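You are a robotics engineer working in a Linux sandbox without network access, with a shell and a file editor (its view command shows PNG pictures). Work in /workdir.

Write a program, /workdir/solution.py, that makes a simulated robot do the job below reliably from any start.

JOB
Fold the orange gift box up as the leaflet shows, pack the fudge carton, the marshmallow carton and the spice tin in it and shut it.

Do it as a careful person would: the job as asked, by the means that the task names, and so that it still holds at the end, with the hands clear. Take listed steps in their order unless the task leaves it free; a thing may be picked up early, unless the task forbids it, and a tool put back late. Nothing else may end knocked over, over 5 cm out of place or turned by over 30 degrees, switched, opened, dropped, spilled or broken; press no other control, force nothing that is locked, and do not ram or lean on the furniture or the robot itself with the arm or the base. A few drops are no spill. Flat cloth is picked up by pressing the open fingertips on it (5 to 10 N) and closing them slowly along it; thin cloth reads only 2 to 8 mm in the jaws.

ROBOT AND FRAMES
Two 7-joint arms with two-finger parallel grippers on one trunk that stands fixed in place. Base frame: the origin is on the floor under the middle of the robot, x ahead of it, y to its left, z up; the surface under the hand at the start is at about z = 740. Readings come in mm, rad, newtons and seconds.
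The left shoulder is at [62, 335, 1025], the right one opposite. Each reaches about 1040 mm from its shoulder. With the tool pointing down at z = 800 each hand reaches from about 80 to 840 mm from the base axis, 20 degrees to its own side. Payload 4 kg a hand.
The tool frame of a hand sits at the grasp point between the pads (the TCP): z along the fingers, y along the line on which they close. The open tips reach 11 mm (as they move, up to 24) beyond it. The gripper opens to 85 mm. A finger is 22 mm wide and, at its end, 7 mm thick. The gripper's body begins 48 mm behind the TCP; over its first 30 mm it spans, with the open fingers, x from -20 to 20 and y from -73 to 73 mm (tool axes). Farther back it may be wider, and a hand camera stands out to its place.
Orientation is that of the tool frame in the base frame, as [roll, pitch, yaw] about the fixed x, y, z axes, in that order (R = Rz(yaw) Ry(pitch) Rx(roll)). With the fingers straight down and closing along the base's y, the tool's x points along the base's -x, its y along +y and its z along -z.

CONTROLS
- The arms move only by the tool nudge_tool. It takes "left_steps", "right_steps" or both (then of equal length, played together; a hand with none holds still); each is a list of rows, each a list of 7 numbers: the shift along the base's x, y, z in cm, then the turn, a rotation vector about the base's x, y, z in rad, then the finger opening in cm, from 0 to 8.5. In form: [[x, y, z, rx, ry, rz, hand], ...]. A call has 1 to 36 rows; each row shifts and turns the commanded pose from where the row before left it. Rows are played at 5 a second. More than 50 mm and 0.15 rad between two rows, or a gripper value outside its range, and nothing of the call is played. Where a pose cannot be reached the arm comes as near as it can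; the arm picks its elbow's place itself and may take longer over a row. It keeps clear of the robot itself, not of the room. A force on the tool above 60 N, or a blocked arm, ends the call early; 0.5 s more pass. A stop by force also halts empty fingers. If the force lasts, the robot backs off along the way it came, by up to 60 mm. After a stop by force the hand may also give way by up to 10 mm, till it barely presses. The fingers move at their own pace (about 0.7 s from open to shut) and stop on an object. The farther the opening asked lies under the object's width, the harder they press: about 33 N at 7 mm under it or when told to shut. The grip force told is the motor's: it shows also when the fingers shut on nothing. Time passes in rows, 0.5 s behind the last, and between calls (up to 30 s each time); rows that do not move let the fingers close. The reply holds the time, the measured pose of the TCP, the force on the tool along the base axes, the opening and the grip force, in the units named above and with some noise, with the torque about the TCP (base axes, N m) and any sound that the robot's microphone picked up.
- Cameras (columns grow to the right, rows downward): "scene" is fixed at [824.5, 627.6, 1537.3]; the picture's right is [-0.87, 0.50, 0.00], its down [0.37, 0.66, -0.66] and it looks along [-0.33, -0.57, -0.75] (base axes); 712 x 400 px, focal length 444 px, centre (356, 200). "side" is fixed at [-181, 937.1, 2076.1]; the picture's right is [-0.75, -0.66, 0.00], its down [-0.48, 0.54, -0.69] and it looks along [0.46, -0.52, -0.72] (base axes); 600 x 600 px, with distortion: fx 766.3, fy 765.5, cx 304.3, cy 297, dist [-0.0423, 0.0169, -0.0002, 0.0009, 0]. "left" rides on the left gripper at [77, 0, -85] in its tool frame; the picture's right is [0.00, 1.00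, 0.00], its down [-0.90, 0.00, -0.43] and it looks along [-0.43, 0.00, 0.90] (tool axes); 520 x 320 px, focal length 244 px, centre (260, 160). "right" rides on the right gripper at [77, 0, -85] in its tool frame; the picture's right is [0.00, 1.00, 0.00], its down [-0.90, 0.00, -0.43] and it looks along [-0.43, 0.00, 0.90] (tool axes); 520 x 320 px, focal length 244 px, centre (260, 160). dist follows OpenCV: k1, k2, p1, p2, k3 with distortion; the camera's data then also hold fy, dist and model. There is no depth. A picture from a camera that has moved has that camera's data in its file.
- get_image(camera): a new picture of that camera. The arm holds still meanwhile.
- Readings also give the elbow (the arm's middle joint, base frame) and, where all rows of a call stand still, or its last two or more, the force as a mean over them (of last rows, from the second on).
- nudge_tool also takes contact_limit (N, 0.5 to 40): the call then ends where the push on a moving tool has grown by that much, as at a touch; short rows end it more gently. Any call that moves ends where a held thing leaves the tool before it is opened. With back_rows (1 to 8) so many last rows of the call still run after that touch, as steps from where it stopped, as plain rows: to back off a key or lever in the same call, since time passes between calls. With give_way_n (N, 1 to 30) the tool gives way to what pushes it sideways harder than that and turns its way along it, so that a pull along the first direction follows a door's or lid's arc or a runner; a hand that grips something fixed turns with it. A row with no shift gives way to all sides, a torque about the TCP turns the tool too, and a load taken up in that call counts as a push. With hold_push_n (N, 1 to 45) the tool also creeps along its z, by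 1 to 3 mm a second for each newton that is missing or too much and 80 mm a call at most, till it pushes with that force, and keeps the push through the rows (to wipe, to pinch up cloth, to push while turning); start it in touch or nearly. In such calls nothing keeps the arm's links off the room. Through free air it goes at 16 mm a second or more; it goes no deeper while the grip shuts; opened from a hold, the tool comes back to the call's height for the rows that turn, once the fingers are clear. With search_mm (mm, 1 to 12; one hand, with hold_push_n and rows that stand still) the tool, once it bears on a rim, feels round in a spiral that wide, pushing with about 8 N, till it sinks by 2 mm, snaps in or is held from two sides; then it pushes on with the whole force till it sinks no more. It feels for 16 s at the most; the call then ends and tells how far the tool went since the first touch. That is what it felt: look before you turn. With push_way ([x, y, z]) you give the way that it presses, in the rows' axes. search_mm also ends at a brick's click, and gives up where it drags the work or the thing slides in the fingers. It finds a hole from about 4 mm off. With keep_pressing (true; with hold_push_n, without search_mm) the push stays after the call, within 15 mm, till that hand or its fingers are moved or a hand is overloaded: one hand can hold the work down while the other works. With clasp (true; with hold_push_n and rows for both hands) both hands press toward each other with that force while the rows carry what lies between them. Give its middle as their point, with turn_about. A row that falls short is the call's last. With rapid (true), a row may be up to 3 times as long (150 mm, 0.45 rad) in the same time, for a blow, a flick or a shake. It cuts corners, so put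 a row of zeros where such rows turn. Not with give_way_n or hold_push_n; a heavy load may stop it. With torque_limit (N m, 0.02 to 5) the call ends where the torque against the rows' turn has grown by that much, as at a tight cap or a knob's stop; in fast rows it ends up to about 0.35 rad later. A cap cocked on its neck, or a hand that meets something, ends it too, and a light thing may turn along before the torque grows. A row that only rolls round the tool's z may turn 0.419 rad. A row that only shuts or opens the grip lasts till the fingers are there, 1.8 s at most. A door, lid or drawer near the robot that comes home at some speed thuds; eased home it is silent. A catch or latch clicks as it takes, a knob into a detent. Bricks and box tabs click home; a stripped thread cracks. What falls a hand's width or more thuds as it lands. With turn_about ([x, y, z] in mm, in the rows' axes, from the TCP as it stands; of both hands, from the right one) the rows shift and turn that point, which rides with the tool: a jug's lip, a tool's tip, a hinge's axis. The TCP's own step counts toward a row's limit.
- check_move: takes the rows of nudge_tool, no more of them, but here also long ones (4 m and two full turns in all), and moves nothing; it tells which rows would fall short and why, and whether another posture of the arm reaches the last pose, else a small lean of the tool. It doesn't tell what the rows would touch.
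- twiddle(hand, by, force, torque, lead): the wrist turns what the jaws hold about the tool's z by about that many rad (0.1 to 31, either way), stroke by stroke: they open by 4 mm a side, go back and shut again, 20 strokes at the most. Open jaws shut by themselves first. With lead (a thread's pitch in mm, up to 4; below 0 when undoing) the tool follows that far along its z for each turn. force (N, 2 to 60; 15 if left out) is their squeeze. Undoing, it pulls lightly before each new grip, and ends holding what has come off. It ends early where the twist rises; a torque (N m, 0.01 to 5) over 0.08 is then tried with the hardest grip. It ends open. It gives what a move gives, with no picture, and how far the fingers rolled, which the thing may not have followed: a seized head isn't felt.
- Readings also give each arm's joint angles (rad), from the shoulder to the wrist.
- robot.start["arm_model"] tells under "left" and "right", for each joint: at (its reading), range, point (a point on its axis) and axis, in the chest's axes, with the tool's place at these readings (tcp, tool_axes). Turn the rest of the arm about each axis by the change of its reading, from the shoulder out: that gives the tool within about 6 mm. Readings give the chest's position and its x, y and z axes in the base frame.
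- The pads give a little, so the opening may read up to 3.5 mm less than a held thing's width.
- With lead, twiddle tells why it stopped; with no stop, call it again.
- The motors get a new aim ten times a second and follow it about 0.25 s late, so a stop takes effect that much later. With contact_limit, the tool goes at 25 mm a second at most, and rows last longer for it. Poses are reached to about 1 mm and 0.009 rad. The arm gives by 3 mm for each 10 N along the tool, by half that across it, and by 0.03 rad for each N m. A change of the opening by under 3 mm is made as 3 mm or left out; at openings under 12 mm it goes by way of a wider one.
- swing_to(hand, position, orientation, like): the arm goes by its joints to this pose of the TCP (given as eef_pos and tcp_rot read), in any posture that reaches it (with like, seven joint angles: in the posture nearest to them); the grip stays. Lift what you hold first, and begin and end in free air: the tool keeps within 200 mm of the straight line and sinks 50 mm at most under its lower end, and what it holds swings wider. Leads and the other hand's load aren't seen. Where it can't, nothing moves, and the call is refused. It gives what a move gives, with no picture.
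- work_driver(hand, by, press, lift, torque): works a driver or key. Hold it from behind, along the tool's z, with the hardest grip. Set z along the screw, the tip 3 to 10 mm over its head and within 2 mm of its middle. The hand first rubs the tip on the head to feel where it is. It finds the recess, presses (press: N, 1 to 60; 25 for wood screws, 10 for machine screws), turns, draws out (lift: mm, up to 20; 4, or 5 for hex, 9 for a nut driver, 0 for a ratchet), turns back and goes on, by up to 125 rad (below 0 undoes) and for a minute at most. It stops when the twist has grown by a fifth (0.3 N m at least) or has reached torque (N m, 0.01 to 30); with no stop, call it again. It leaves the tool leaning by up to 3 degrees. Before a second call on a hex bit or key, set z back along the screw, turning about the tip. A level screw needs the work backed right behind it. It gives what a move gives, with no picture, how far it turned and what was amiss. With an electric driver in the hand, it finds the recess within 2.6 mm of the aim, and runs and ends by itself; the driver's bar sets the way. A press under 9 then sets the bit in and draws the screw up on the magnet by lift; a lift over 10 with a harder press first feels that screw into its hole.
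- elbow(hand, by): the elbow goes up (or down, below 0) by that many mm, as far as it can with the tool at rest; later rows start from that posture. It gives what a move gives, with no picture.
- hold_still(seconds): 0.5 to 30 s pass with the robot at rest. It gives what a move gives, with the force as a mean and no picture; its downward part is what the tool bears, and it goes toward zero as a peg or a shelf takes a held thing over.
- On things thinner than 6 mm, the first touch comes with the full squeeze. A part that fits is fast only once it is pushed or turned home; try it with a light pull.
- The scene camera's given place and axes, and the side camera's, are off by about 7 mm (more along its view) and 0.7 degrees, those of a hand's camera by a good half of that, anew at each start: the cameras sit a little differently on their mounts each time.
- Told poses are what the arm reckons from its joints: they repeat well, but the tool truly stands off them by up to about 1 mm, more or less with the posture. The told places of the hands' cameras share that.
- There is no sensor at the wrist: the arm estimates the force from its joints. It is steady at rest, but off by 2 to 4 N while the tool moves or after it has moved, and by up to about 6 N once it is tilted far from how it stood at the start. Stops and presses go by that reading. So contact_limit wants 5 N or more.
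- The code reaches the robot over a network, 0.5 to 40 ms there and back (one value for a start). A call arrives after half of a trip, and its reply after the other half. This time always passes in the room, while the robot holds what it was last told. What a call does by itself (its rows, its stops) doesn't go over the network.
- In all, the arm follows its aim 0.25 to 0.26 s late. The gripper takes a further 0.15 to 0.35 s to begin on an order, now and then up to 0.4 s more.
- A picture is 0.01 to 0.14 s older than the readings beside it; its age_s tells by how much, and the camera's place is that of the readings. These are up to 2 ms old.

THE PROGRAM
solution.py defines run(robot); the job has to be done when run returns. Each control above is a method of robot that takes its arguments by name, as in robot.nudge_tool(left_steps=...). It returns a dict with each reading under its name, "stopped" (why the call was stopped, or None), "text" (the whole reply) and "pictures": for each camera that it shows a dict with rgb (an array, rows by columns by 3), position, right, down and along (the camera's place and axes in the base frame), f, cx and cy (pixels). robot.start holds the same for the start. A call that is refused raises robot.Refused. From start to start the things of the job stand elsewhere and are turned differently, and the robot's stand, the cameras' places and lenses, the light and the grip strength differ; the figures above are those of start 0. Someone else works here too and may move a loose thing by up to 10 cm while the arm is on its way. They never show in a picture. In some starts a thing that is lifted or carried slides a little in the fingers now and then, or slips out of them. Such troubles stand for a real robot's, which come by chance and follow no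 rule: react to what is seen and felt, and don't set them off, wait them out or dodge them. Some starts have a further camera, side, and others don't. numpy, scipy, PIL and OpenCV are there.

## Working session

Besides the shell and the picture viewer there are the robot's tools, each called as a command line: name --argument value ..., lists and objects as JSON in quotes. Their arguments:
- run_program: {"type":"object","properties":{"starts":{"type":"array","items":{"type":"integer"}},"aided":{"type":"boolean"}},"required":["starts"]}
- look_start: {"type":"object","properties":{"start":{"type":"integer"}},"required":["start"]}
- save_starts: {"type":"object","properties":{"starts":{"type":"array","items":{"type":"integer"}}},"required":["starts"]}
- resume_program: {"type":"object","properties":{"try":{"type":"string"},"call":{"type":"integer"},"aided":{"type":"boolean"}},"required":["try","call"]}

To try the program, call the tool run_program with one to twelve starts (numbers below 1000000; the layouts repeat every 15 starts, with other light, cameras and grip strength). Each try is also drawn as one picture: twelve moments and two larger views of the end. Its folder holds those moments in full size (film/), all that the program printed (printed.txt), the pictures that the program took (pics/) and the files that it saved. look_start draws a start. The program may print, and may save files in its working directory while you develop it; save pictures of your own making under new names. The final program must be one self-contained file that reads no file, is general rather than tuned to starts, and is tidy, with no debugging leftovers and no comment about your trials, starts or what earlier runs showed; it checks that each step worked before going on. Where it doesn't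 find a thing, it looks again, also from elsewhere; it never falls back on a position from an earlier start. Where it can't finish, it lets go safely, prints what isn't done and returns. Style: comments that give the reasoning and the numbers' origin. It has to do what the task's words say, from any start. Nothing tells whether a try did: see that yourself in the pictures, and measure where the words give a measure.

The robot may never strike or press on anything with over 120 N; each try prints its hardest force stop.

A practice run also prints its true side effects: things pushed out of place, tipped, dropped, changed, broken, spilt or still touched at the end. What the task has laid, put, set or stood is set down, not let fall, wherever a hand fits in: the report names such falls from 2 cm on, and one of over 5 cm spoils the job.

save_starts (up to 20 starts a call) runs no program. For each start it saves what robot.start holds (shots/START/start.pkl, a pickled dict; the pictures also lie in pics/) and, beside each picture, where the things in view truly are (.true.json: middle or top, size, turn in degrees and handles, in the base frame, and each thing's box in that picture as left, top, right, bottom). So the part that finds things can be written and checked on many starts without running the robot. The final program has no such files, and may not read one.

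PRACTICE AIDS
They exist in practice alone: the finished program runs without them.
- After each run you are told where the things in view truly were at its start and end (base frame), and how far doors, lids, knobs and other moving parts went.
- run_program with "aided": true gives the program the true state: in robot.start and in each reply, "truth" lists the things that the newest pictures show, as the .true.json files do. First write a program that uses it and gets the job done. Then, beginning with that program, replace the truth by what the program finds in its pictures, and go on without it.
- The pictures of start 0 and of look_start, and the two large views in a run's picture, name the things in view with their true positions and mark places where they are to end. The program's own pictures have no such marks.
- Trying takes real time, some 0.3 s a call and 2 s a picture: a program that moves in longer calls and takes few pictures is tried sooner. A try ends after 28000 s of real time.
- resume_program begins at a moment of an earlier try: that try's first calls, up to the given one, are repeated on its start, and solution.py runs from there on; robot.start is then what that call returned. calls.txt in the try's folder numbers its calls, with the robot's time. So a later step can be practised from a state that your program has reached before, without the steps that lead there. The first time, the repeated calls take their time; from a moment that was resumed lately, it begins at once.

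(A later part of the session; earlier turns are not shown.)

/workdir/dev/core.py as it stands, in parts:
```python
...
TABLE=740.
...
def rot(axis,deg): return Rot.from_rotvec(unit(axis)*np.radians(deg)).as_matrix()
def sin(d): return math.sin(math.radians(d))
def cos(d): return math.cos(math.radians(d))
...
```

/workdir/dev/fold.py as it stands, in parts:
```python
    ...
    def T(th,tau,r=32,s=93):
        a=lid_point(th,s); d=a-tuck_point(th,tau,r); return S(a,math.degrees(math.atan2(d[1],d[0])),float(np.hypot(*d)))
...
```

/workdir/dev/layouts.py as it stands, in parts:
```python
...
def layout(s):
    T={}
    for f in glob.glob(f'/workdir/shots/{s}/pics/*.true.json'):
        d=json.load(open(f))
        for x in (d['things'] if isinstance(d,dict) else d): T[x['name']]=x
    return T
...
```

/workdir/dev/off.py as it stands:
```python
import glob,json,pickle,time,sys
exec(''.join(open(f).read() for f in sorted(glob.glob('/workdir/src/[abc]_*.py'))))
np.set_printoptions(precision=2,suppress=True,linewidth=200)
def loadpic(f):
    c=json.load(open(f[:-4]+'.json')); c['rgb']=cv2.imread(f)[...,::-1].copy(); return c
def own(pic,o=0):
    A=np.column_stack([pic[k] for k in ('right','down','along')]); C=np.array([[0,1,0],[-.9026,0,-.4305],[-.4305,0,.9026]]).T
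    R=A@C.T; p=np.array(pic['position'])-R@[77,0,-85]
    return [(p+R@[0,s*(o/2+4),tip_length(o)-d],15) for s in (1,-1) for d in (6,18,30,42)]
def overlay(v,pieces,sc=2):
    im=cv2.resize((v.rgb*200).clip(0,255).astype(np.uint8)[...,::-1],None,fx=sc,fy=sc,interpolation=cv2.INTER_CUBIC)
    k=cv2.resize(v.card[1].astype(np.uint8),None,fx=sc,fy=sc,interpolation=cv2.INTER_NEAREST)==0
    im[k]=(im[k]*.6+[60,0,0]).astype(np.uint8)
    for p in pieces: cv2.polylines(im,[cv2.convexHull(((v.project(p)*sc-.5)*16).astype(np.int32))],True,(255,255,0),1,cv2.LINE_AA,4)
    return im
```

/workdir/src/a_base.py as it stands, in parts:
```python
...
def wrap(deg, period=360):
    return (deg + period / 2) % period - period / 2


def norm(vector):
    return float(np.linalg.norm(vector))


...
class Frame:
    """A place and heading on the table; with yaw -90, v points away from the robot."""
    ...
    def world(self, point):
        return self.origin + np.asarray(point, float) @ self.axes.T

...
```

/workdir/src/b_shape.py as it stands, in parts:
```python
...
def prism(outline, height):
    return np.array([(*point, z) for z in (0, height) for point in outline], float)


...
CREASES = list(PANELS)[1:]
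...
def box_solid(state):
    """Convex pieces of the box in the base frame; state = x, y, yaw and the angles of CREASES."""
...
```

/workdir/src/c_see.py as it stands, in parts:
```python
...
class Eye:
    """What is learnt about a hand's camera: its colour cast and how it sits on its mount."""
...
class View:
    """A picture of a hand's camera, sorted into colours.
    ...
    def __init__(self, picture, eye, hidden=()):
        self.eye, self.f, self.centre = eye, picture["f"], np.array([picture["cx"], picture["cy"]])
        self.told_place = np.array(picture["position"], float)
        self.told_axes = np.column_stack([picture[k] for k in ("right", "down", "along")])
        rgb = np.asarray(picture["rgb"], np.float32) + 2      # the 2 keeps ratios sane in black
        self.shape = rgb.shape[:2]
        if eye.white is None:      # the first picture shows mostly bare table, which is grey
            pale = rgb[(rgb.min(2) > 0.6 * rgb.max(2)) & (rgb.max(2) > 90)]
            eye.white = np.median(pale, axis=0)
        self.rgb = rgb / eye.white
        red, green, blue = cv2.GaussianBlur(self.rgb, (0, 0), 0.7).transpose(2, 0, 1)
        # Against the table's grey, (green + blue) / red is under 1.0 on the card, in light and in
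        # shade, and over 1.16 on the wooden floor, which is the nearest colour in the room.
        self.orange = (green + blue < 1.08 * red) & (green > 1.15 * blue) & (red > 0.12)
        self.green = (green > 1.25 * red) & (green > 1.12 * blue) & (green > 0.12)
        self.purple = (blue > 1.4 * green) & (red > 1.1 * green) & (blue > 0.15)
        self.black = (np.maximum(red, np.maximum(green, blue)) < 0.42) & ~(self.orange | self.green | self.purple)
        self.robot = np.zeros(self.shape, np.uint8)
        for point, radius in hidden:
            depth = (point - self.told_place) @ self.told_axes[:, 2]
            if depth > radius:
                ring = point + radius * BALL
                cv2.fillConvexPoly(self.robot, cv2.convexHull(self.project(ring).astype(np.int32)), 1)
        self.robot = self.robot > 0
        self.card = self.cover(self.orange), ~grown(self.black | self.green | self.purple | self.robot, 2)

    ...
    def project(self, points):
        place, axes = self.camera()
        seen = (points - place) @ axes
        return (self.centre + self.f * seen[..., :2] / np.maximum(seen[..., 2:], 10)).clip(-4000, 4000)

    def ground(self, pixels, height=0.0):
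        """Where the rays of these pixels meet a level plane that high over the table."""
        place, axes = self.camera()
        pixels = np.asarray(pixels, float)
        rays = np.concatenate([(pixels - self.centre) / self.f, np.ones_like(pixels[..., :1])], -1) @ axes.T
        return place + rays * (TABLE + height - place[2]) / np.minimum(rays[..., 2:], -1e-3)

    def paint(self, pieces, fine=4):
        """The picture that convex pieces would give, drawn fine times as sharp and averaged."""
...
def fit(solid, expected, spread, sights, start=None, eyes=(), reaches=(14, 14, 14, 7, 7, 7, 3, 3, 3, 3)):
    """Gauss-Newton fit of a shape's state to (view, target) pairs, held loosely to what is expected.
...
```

```bash
cd /workdir; python3 - <<'E'
s=open('src/b_shape.py').read()
s+='''
class Item:
    """A thing to pack. Sizes are length, width and height as it lies; place is x, y, yaw and the
    height of its underside over the table."""

    def __init__(self, name, colour, size, is_round=False):
        self.name, self.colour, self.size, self.is_round = name, colour, size, is_round
        self.upright = size, is_round
        self.place = None

    def ways_to_lie(self):
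        """As it is meant to, or on its side after a fall."""
        (length, width, height), _ = self.upright
        return self.upright, ((length, height, width), False)


def item_solid(place, size, is_round):
    if is_round:
        outline = [(cos(a), sin(a)) for a in range(0, 360, 15)]
    else:
        outline = [(1, 1), (-1, 1), (-1, -1), (1, -1)]
    return [Frame(*place[:3]).world(prism(np.multiply(outline, size[:2]) / 2, size[2])) + place[3] * Z]


def clearance(first, second):
    """Gap between two convex shapes seen from above, below zero where they overlap."""
    ways = np.array([(cos(a), sin(a)) for a in range(0, 360, 5)]).T
    return float(((first[:, :2] @ ways).min(0) - (second[:, :2] @ ways).max(0)).max())

'''
open('src/b_shape.py','w').write(s)
s=open('src/c_see.py').read()
s=s.replace("< 0.42) &","< 0.33) &")
s=s.replace('''        self.robot = np.zeros(self.shape, np.uint8)''','''        self.wood = (green + blue < 1.65 * red) & (green > 1.1 * blue) & ~(self.orange | self.black | self.green)
        self.bare = (green + blue > 1.7 * red) & (abs(green - blue) < 0.2 * green) & (red > 0.4) & ~self.green
        self.robot = np.zeros(self.shape, np.uint8)''')
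s=s.replace('''    def ground(self, pixels''','''    def read(self, mask, points):
        """A mask's values at points of the room; False where the picture doesn't show them."""
        column, row = np.moveaxis(self.project(points), -1, 0)
        shown = (column >= 0) & (column < self.shape[1]) & (row >= 0) & (row < self.shape[0])
        return shown & mask[row.astype(int) * shown, column.astype(int) * shown]

    def ground(self, pixels''')
s+='''
def mismatch(pieces, sights):
    """Number of pixels in which model and pictures disagree."""
    return sum(float((abs(cover - view.paint(pieces, 1)) * known).sum()) for view, (cover, known) in sights)


def box_guesses(state, views, reach, swing):
    """The few states, up to reach mm and swing degrees from this one, that put most of the box on orange."""
    pieces = box_solid([0, 0, 0, *state[3:]])
    points = np.vstack([piece.mean(0) + share * (piece[::2] - piece.mean(0)) for piece in pieces
                        if np.ptp(piece, axis=0).max() > 40 for share in (0.5, 0.9)])
    steps = np.arange(-reach, reach + 1, 15)
    shifts = np.array([(state[0] + x, state[1] + y, 0) for x in steps for y in steps])
    guesses = []
    for yaw in state[2] + np.arange(-swing, swing + 1, 7.5):
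        spots = shifts[:, None] + points @ rot(Z, yaw).T
        score = sum(view.read(view.orange, spots).sum(1) - 2 * view.read(view.card[1] & ~view.orange, spots).sum(1)
                    for view in views)
        guesses.append((score.max(), np.array([*shifts[score.argmax(), :2], yaw, *state[3:]])))
    return [guess for _, guess in sorted(guesses, key=lambda pair: -pair[0])[:4]]


def table_edge(views, y):
    """The table's near edge, as a frame on it at y: the line with floor before it and table behind."""
    across, ahead = np.meshgrid(np.arange(-300, 301, 6.0), np.arange(200, 700, 1.0))
    best = 0, None
    for yaw in np.arange(-96, -83.9, 0.5):
        spots = np.stack([ahead + across * cos(yaw), y + across * sin(yaw), 0 * ahead + TABLE], -1)
        votes = 0
        for view in views:
            floor, table = (view.read(mask & ~view.robot, spots) for mask in (view.wood, view.bare))
            votes = votes + sum((floor[8 - k:-8 - k] & table[8 + k:len(table) - 8 + k]).sum(1) for k in (2, 4, 8))
        if votes.max() > best[0]:
            best = votes.max(), Frame(ahead[8 + votes.argmax(), 0], y, yaw)
    return best[1] if best[0] > 100 else None


def item_sightings(item, view, base, allowed):
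    """Every blob of the item's colour and about its size, as (how well its outline fits, place, way it lies).
    base(point) is the height of what lies under a point; allowed(point) says where to look at all."""
    mask = getattr(view, item.colour)
    count, labels, boxes, centres = cv2.connectedComponentsWithStats((mask | view.robot).astype(np.uint8))
    sightings = []
    for label in range(1, count):
        blob, middle = labels == label, view.ground(centres[label], 20)
        pixel = norm(middle - view.told_place) / view.f                # mm to a pixel there
        if not allowed(middle) or not 700 < boxes[label, 4] * pixel ** 2 < 12000 or (blob & view.robot).any():
            continue
        # Print and glare leave holes in the colour, but all three things are convex.
        hull = cv2.fillConvexPoly(np.zeros(view.shape, np.uint8), cv2.convexHull(cv2.findNonZero(blob.astype(np.uint8))), 1) > 0
        if item.colour == "black" and (hull & view.orange).sum() < 0.005 * hull.sum():
            continue                                                   # the fudge is lettered in orange
        if hull[[0, -1]].any() or hull[:, [0, -1]].any():
            continue
        sights = [(view, (hull.astype(np.float32), np.ones(view.shape, bool)))]
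        for handicap, lie in zip((0, 0.04), item.ways_to_lie()):
            def solid(place, lie=lie):
                return item_solid(place, *lie)
            guess = min(([*middle[:2], yaw, base(middle)] for yaw in range(0, 180, 15)),
                        key=lambda place: mismatch(solid(place), sights))
            place = fit(solid, guess, [30, 30, 0 if lie[1] else 30, 0], sights, reaches=(7, 7, 4, 4, 3))[0]
            sightings.append((1 - mismatch(solid(place), sights) / hull.sum() - handicap, place, lie))
    return sightings

'''
open('src/c_see.py','w').write(s)
E
cat > dev/t4.py <<'E'
exec(open('/workdir/dev/off.py').read())
sys.path.insert(0,'dev'); from layouts import *
ITEMS=[Item('fudge carton','black',(70,42,30)),Item('marshmallow carton','green',(60,42,32)),Item('spice tin','purple',(49,49,32),True)]
for d in sorted(glob.glob('runs/03[78]*')):
    n=int(d.split('start')[1]); T=layout(n%15); b=T['orange gift box']
    eyes={'left':Eye(),'right':Eye()}; vs=[]
    for f in sorted(glob.glob(d+'/pics/0[01][1-9]_*.png')+glob.glob(d+'/pics/010_*.png')):
        p=loadpic(f); vs.append(View(p,eyes[f.split('_')[-1][:-4]],own(p)))
    t=time.time(); sights=[(v,v.card) for v in vs]; sp=np.r_[50,50,20,np.zeros(len(CREASES))]
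    G=box_guesses(np.r_[560,0,0,np.zeros(len(CREASES))],vs[:4],240,180); t1=time.time()
    x=min((fit(box_solid,g,sp,sights,reaches=(14,)*4)[0] for g in G),key=lambda s:mismatch(box_solid(s),sights))
    s,e,q=fit(box_solid,x,sp,sights,eyes=list(eyes.values())); t2=time.time()
    E=table_edge(vs,-30); t3=time.time()
    print(n,(s[:2]-b['centre'][:2]).round(1),round(wrap(s[2]-b['yaw']),1),round(q,2),'edge',E and (E.origin[0],E.yaw),XE[n%15],'t %.1f %.1f %.1f'%(t1-t,t2-t1,t3-t2))
    for it in ITEMS:
        S=sorted([x for v in vs for x in item_sightings(it,v,lambda p:0,lambda p:XE[n%15]<p[0]<XE[n%15]+520 and abs(p[1])<650)],key=lambda x:-x[0])
        print('    ',it.name[:5],[(round(q,2),*(p[:2]-T[it.name]['centre'][:2]).round().astype(int).tolist(),round(wrap(p[2]-T[it.name]['yaw'],180)),l[0][1]) for q,p,l in S[:4]])
E
python3 dev/t4.py
```

```text
15 [102.5  41.5] -123.4 0.11 edge (np.float64(338.0), np.float64(-90.0)) 335 t 3.1 0.5 0.3
     fudge [(np.float64(0.91), -2, 5, 1, 42), (np.float64(0.82), -7, 3, -7, 30)]
     marsh [(np.float64(0.91), -3, 6, 0, 32), (np.float64(0.84), -2, 7, -1, 42)]
     spice [(np.float64(0.81), 5, -1, -9, 49), (np.float64(0.51), 1, 3, -81, 32)]
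16 [115.   9.] -124.5 0.14 edge (np.float64(389.0), np.float64(-90.0)) 395 t 2.9 0.5 0.3
     fudge [(np.float64(0.9), 7, 10, 0, 42), (np.float64(0.83), 1, 7, 1, 30)]
     marsh [(np.float64(0.95), 2, 2, 0, 42), (np.float64(0.82), 1, 1, 1, 32)]
     spice [(np.float64(0.81), 5, -4, 35, 49), (np.float64(0.58), -2, -2, -77, 32)]
17 [2.2 4.4] -0.4 0.99 edge (np.float64(342.0), np.float64(-90.0)) 345 t 2.6 0.5 0.4
     fudge []
     marsh [(np.float64(0.84), 5, 4, -1, 42), (np.float64(0.77), 2, 3, 6, 32)]
     spice [(np.float64(0.77), 2, 4, 55, 49), (np.float64(0.75), 2, 5, 55, 49), (np.float64(0.52), -2, 1, -16, 32), (np.float64(0.47), -3, 9, -24, 32)]
18 [  17.9 -110.8] -125.4 0.13 edge (np.float64(390.0), np.float64(-90.0)) 410 t 2.5 0.5 0.3
     fudge [(np.float64(0.94), 2, 2, 0, 42), (np.float64(0.85), 1, 0, -1, 30)]
     marsh [(np.float64(0.86), 4, 3, 0, 42), (np.float64(0.85), 1, 1, 3, 32)]
     spice [(np.float64(0.8), 5, -9, 24, 49), (np.float64(0.5), 3, -10, -48, 32)]
19 [105.2  41.5] -124.5 0.16 edge (np.float64(437.0), np.float64(-90.0)) 437 t 2.4 0.5 0.3
     fudge [(np.float64(0.24), -6, -14, 50, 42), (np.float64(0.21), -3, -12, -6, 30)]
     marsh []
     spice [(np.float64(0.73), -2, 2, -52, 49), (np.float64(0.5), -4, 2, 56, 32)]
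20 [ 2.2 -3.2] 0.2 0.99 edge (np.float64(392.0), np.float64(-90.0)) 385 t 2.6 0.5 0.3
     fudge [(np.float64(0.8), 4, -3, 0, 42), (np.float64(0.65), -4, -15, 1, 30)]
     marsh [(np.float64(0.43), -7, -6, -16, 32), (np.float64(0.37), -8, -4, -21, 42)]
     spice [(np.float64(0.72), 3, -2, 47, 49), (np.float64(0.49), 2, -6, 4, 32)]
21 [103.4  44.1] -127.0 0.16 edge (np.float64(483.0), np.float64(-90.5)) 490 t 3.0 0.5 0.3
     fudge []
     marsh [(np.float64(0.78), 2, 3, -3, 32), (np.float64(0.76), 3, 2, -2, 42)]
     spice [(np.float64(0.7), 4, -9, -62, 49), (np.float64(0.4), 1, -5, 52, 32)]
22 [1.2 0.9] -0.2 0.99 edge None 280 t 2.9 0.5 0.3
     fudge [(np.float64(0.88), 2, 1, 0, 42), (np.float64(0.82), 1, 2, -1, 30), (np.float64(0.66), -97, 448, 44, 30), (np.float64(0.47), -93, 449, 42, 42)]
     marsh [(np.float64(0.93), 1, 1, 1, 42), (np.float64(0.89), 2, 2, 0, 42), (np.float64(0.76), -1, -3, 0, 32), (np.float64(0.71), -2, 2, -12, 32)]
     spice [(np.float64(0.77), 2, 0, -45, 49), (np.float64(0.51), 1, -3, 59, 32)]
23 [60.2 72.9] -114.2 0.07 edge (np.float64(486.0), np.float64(-91.0)) 505 t 6.1 1.3 0.9
     fudge [(np.float64(0.89), 1, 0, 0, 42), (np.float64(0.89), -3, 1, 0, 42), (np.float64(0.83), -3, 1, -1, 30), (np.float64(0.7), 4, 0, 1, 30)]
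     marsh [(np.float64(0.78), 0, 11, 9, 42), (np.float64(0.66), -10, 3, 1, 32), (np.float64(-3.42), 22, -22, 53, 32), (np.float64(-3.94), 21, -23, 53, 42)]
     spice [(np.float64(0.9), 6, -10, -25, 49), (np.float64(0.71), -2, 1, -25, 49), (np.float64(0.57), 5, -12, -45, 32), (np.float64(0.45), -7, 7, 87, 32)]
24 [-48.2  81.9] -118.3 0.08 edge (np.float64(338.0), np.float64(-90.0)) 355 t 4.9 1.3 1.0
     fudge [(np.float64(0.83), 1, 3, -2, 42), (np.float64(0.75), -2, 0, 6, 30)]
     marsh [(np.float64(0.88), -1, -3, -1, 32), (np.float64(0.84), -2, -2, 1, 42), (np.float64(0.81), 2, 3, -2, 42), (np.float64(0.77), -2, 2, 6, 32)]
     spice [(np.float64(0.88), 5, 3, 25, 49), (np.float64(0.77), 7, -2, 25, 49), (np.float64(0.66), 8, 4, 57, 32), (np.float64(0.57), 5, -2, -51, 32)]
25 [14.2 96.1] 121.0 0.08 edge (np.float64(289.0), np.float64(-90.0)) 290 t 5.3 1.2 0.9
     fudge [(np.float64(0.88), -3, -2, 2, 42), (np.float64(0.87), -2, -5, 1, 30), (np.float64(0.78), 1, -5, 1, 42), (np.float64(0.65), -2, 0, -2, 30)]
     marsh []
     spice []
27 [ 73.5 -79.6] -124.2 0.12 edge (np.float64(435.0), np.float64(-89.5)) 420 t 5.2 1.2 0.9
     fudge []
     marsh [(np.float64(0.94), 4, -2, 1, 42), (np.float64(0.92), 5, 3, -1, 42), (np.float64(0.82), -5, 8, -6, 42), (np.float64(0.79), 4, 0, -1, 32)]
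     spice [(np.float64(0.75), 3, 2, -50, 49), (np.float64(0.68), 1, 4, -50, 49), (np.float64(0.48), 5, -2, 49, 32), (np.float64(0.46), 1, 2, 81, 32)]
```

```bash
cd /workdir; ls; ls src dev; wc -l src/*.py dev/*.py
```

```text
__pycache__
dev
pics
runs
shots
solution.py
src
start0
tmp_a.png
dev:
col.py
core.py
e1.py
e10.py
e2.py
e3.py
e4.py
e5.py
e6.py
e7.py
e8.py
e9.py
fold.py
fold_old.py
layouts.py
lib.py
m1.py
m2.py
m3.py
m4.py
m5.py
m6.py
mk.sh
mont.py
off.py
rect.py
t1.py
t2.py
t3.py
t4.py

src:
a_base.py
b_shape.py
c_see.py
   78 src/a_base.py
   96 src/b_shape.py
  227 src/c_see.py
   11 dev/col.py
  138 dev/core.py
   20 dev/e1.py
   29 dev/e10.py
   31 dev/e2.py
   19 dev/e3.py
   16 dev/e4.py
   23 dev/e5.py
   22 dev/e6.py
   29 dev/e7.py
   32 dev/e8.py
   37 dev/e9.py
  163 dev/fold.py
  120 dev/fold_old.py
   13 dev/layouts.py
  119 dev/lib.py
   11 dev/m1.py
    3 dev/m2.py
   11 dev/m3.py
   10 dev/m4.py
    3 dev/m5.py
   13 dev/m6.py
   11 dev/mont.py
   15 dev/off.py
   24 dev/rect.py
   20 dev/t1.py
   13 dev/t2.py
    9 dev/t3.py
   17 dev/t4.py
 1383 total
```

```bash
cd /workdir; cat src/a_base.py src/b_shape.py
```

```text
import itertools
import math
import re

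import cv2
import numpy as np
from scipy.spatial.transform import Rotation

TABLE = 740.0                      # height of the table top, from the task
RIGHT, LEFT = 1, -1                # a hand's number is also the sign that mirrors its moves
NAME = {RIGHT: "right", LEFT: "left"}
U, V, Z = np.eye(3)                # box axes: to the right, toward the lid, up


class Trouble(Exception):
    """A step did not give what it should."""


def sin(deg):
    return math.sin(math.radians(deg))


def cos(deg):
    return math.cos(math.radians(deg))


def wrap(deg, period=360):
    return (deg + period / 2) % period - period / 2


def norm(vector):
    return float(np.linalg.norm(vector))


def rot(axis, deg):
    """Matrix of a turn about a unit axis."""
    x, y, z = axis
    cross = np.array([[0, -z, y], [z, 0, -x], [-y, x, 0]])
    return np.eye(3) + sin(deg) * cross + (1 - cos(deg)) * cross @ cross


def tip_length(opening):
    """How far the fingertips stand beyond the TCP: 24 mm shut, 11 mm open, on a 57 mm link."""
    return 24 - math.sqrt(57 ** 2 - 6 ** 2) + math.sqrt(57 ** 2 - (opening / 2 - 6) ** 2)


def attitude(camera=180, out=0, near=0):
    """Orientation of the right hand in box axes, starting from fingers straight down.

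    camera: where its camera stands (0 lid side, 90 inner side, 180 front, -90 outer side).
    out, near: how far its body leans to its own side and toward the front, in degrees.
    """
    return rot(U, near) @ rot(V, out) @ rot(Z, camera) @ np.column_stack([V, U, -Z])


class Frame:
    """A place and heading on the table; with yaw -90, v points away from the robot."""

    def __init__(self, x, y, yaw=-90.0):
        self.origin, self.yaw, self.axes = np.array([x, y, TABLE]), yaw, rot(Z, yaw)

    def world(self, point):
        return self.origin + np.asarray(point, float) @ self.axes.T

    def local(self, point):
        return (np.asarray(point, float) - self.origin) @ self.axes

    def pose(self, hand, tip, turn, opening=0, finger=0):
        """Waypoint that puts the fingertips at tip. It is written for the right hand and mirrored
        for the left. finger = 1 or -1 puts the pad on that side of the tool's y there instead."""
        tcp = np.asarray(tip, float) - turn @ [0, finger * opening / 2, tip_length(opening)]
        mirror = np.diag([hand, 1.0, 1.0])
        return self.world(mirror @ tcp), self.axes @ mirror @ turn @ np.diag([1.0, hand, 1.0]), opening

    def gap(self, other):
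        """How far two places of the box differ at its side walls, in mm."""
        return max(norm(self.world(p) - other.world(p)) for p in (100 * U, -100 * U))


# ---------------------------------------------------------------------------------------------
# The shapes of the things. The blank is measured flat, in mm, from the middle of its floor.

CARD = 3.0                         # thickness; every crease turns about the card's mid-plane
HALF_DEPTH = 61.5                  # middle of the floor to the front and back creases
LID_CREASE, TUCK_CREASE = 119.6, 239.2
EAR_CREASE, WING_CREASE = 95.0, 87.0
SIDE_CREASE, TOP_CREASE, INNER_CREASE = 98.2, 156.4, 163.2


def both_ways(half, flip):
    return half + [tuple(np.multiply(point, flip)) for point in reversed(half)]


def blank_panels():
    """name: (panel it hangs on, point and axis of its crease, convex pieces of its outline).
    Panels that come in pairs are named (panel, side)."""
    def wide(*half):
        return both_ways(list(half), (-1, 1))

    def deep(*half):
        return both_ways(list(half), (1, -1))

    panels = {
        "floor": (None, 0 * U, U, [wide((SIDE_CREASE, -HALF_DEPTH), (SIDE_CREASE, HALF_DEPTH))]),
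        "front": ("floor", -HALF_DEPTH * V, -U, [wide((EAR_CREASE, -119.3), (EAR_CREASE, -HALF_DEPTH))]),
        "back": ("floor", HALF_DEPTH * V, U, [wide((EAR_CREASE, HALF_DEPTH), (EAR_CREASE, LID_CREASE))]),
        "lid": ("back", LID_CREASE * V, U, [wide((WING_CREASE, LID_CREASE), (WING_CREASE, TUCK_CREASE))]),
        "tuck": ("lid", TUCK_CREASE * V, U, [wide((82, TUCK_CREASE), (82, 272), (77, 285), (64, 290.5))]),
    }
    ear = [(EAR_CREASE, 64), (148, 64), (151.8, 68), (151.8, 101), (127, 114.7), (EAR_CREASE, 117.5)]
    wing = [(WING_CREASE, 121), (100, 125.5), (110, 133), (124, 151.5), (135.4, 172), (135.4, 215), (WING_CREASE, 232.5)]
    tab = [(218, 22), (221.6, 23), (221.6, 43), (218, 44)]
    pairs = {
        "front ear": ("front", EAR_CREASE, [np.multiply(ear, (1, -1))]),
        "back ear": ("back", EAR_CREASE, [ear]),
        "wing": ("lid", WING_CREASE, [wing]),
        "outer": ("floor", SIDE_CREASE, [deep((SIDE_CREASE, HALF_DEPTH), (TOP_CREASE, HALF_DEPTH))]),
        "top": ("outer", TOP_CREASE, [deep((TOP_CREASE, 58), (INNER_CREASE, 58))]),
        "inner": ("top", INNER_CREASE, [deep((INNER_CREASE, 58), (218.8, 55.2)), tab, np.multiply(tab, (1, -1))]),
    }
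    for side, (name, (parent, crease, pieces)) in itertools.product((RIGHT, LEFT), pairs.items()):
        panels[name, side] = ((parent, side) if parent in pairs else parent, side * crease * U, -side * V,
                              [np.multiply(piece, (side, 1)) for piece in pieces])
    return panels


def prism(outline, height):
    return np.array([(*point, z) for z in (0, height) for point in outline], float)


PANELS = blank_panels()
CREASES = list(PANELS)[1:]
SLABS = {name: [prism(piece, CARD) for piece in panel[3]] for name, panel in PANELS.items()}


def box_solid(state):
    """Convex pieces of the box in the base frame; state = x, y, yaw and the angles of CREASES."""
    frame = Frame(*state[:3])
    placed = {"floor": (frame.axes, frame.origin)}
    for name, angle in zip(CREASES, state[3:]):
        parent, point, axis, _ = PANELS[name]
        (turn, shift), own, point = placed[parent], rot(axis, angle), point + CARD / 2 * Z
        placed[name] = turn @ own, shift + turn @ (point - own @ point)
    return [slab @ turn.T + shift for name, (turn, shift) in placed.items() for slab in SLABS[name]]


class Item:
    """A thing to pack. Sizes are length, width and height as it lies; place is x, y, yaw and the
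    height of its underside over the table."""

    def __init__(self, name, colour, size, is_round=False):
        self.name, self.colour, self.size, self.is_round = name, colour, size, is_round
        self.upright = size, is_round
        self.place = None

    def ways_to_lie(self):
        """As it is meant to, or on its side after a fall."""
        (length, width, height), _ = self.upright
        return self.upright, ((length, height, width), False)


def item_solid(place, size, is_round):
    if is_round:
        outline = [(cos(a), sin(a)) for a in range(0, 360, 15)]
    else:
        outline = [(1, 1), (-1, 1), (-1, -1), (1, -1)]
    return [Frame(*place[:3]).world(prism(np.multiply(outline, size[:2]) / 2, size[2])) + place[3] * Z]


def clearance(first, second):
    """Gap between two convex shapes seen from above, below zero where they overlap."""
    ways = np.array([(cos(a), sin(a)) for a in range(0, 360, 5)]).T
    return float(((first[:, :2] @ ways).min(0) - (second[:, :2] @ ways).max(0)).max())
```

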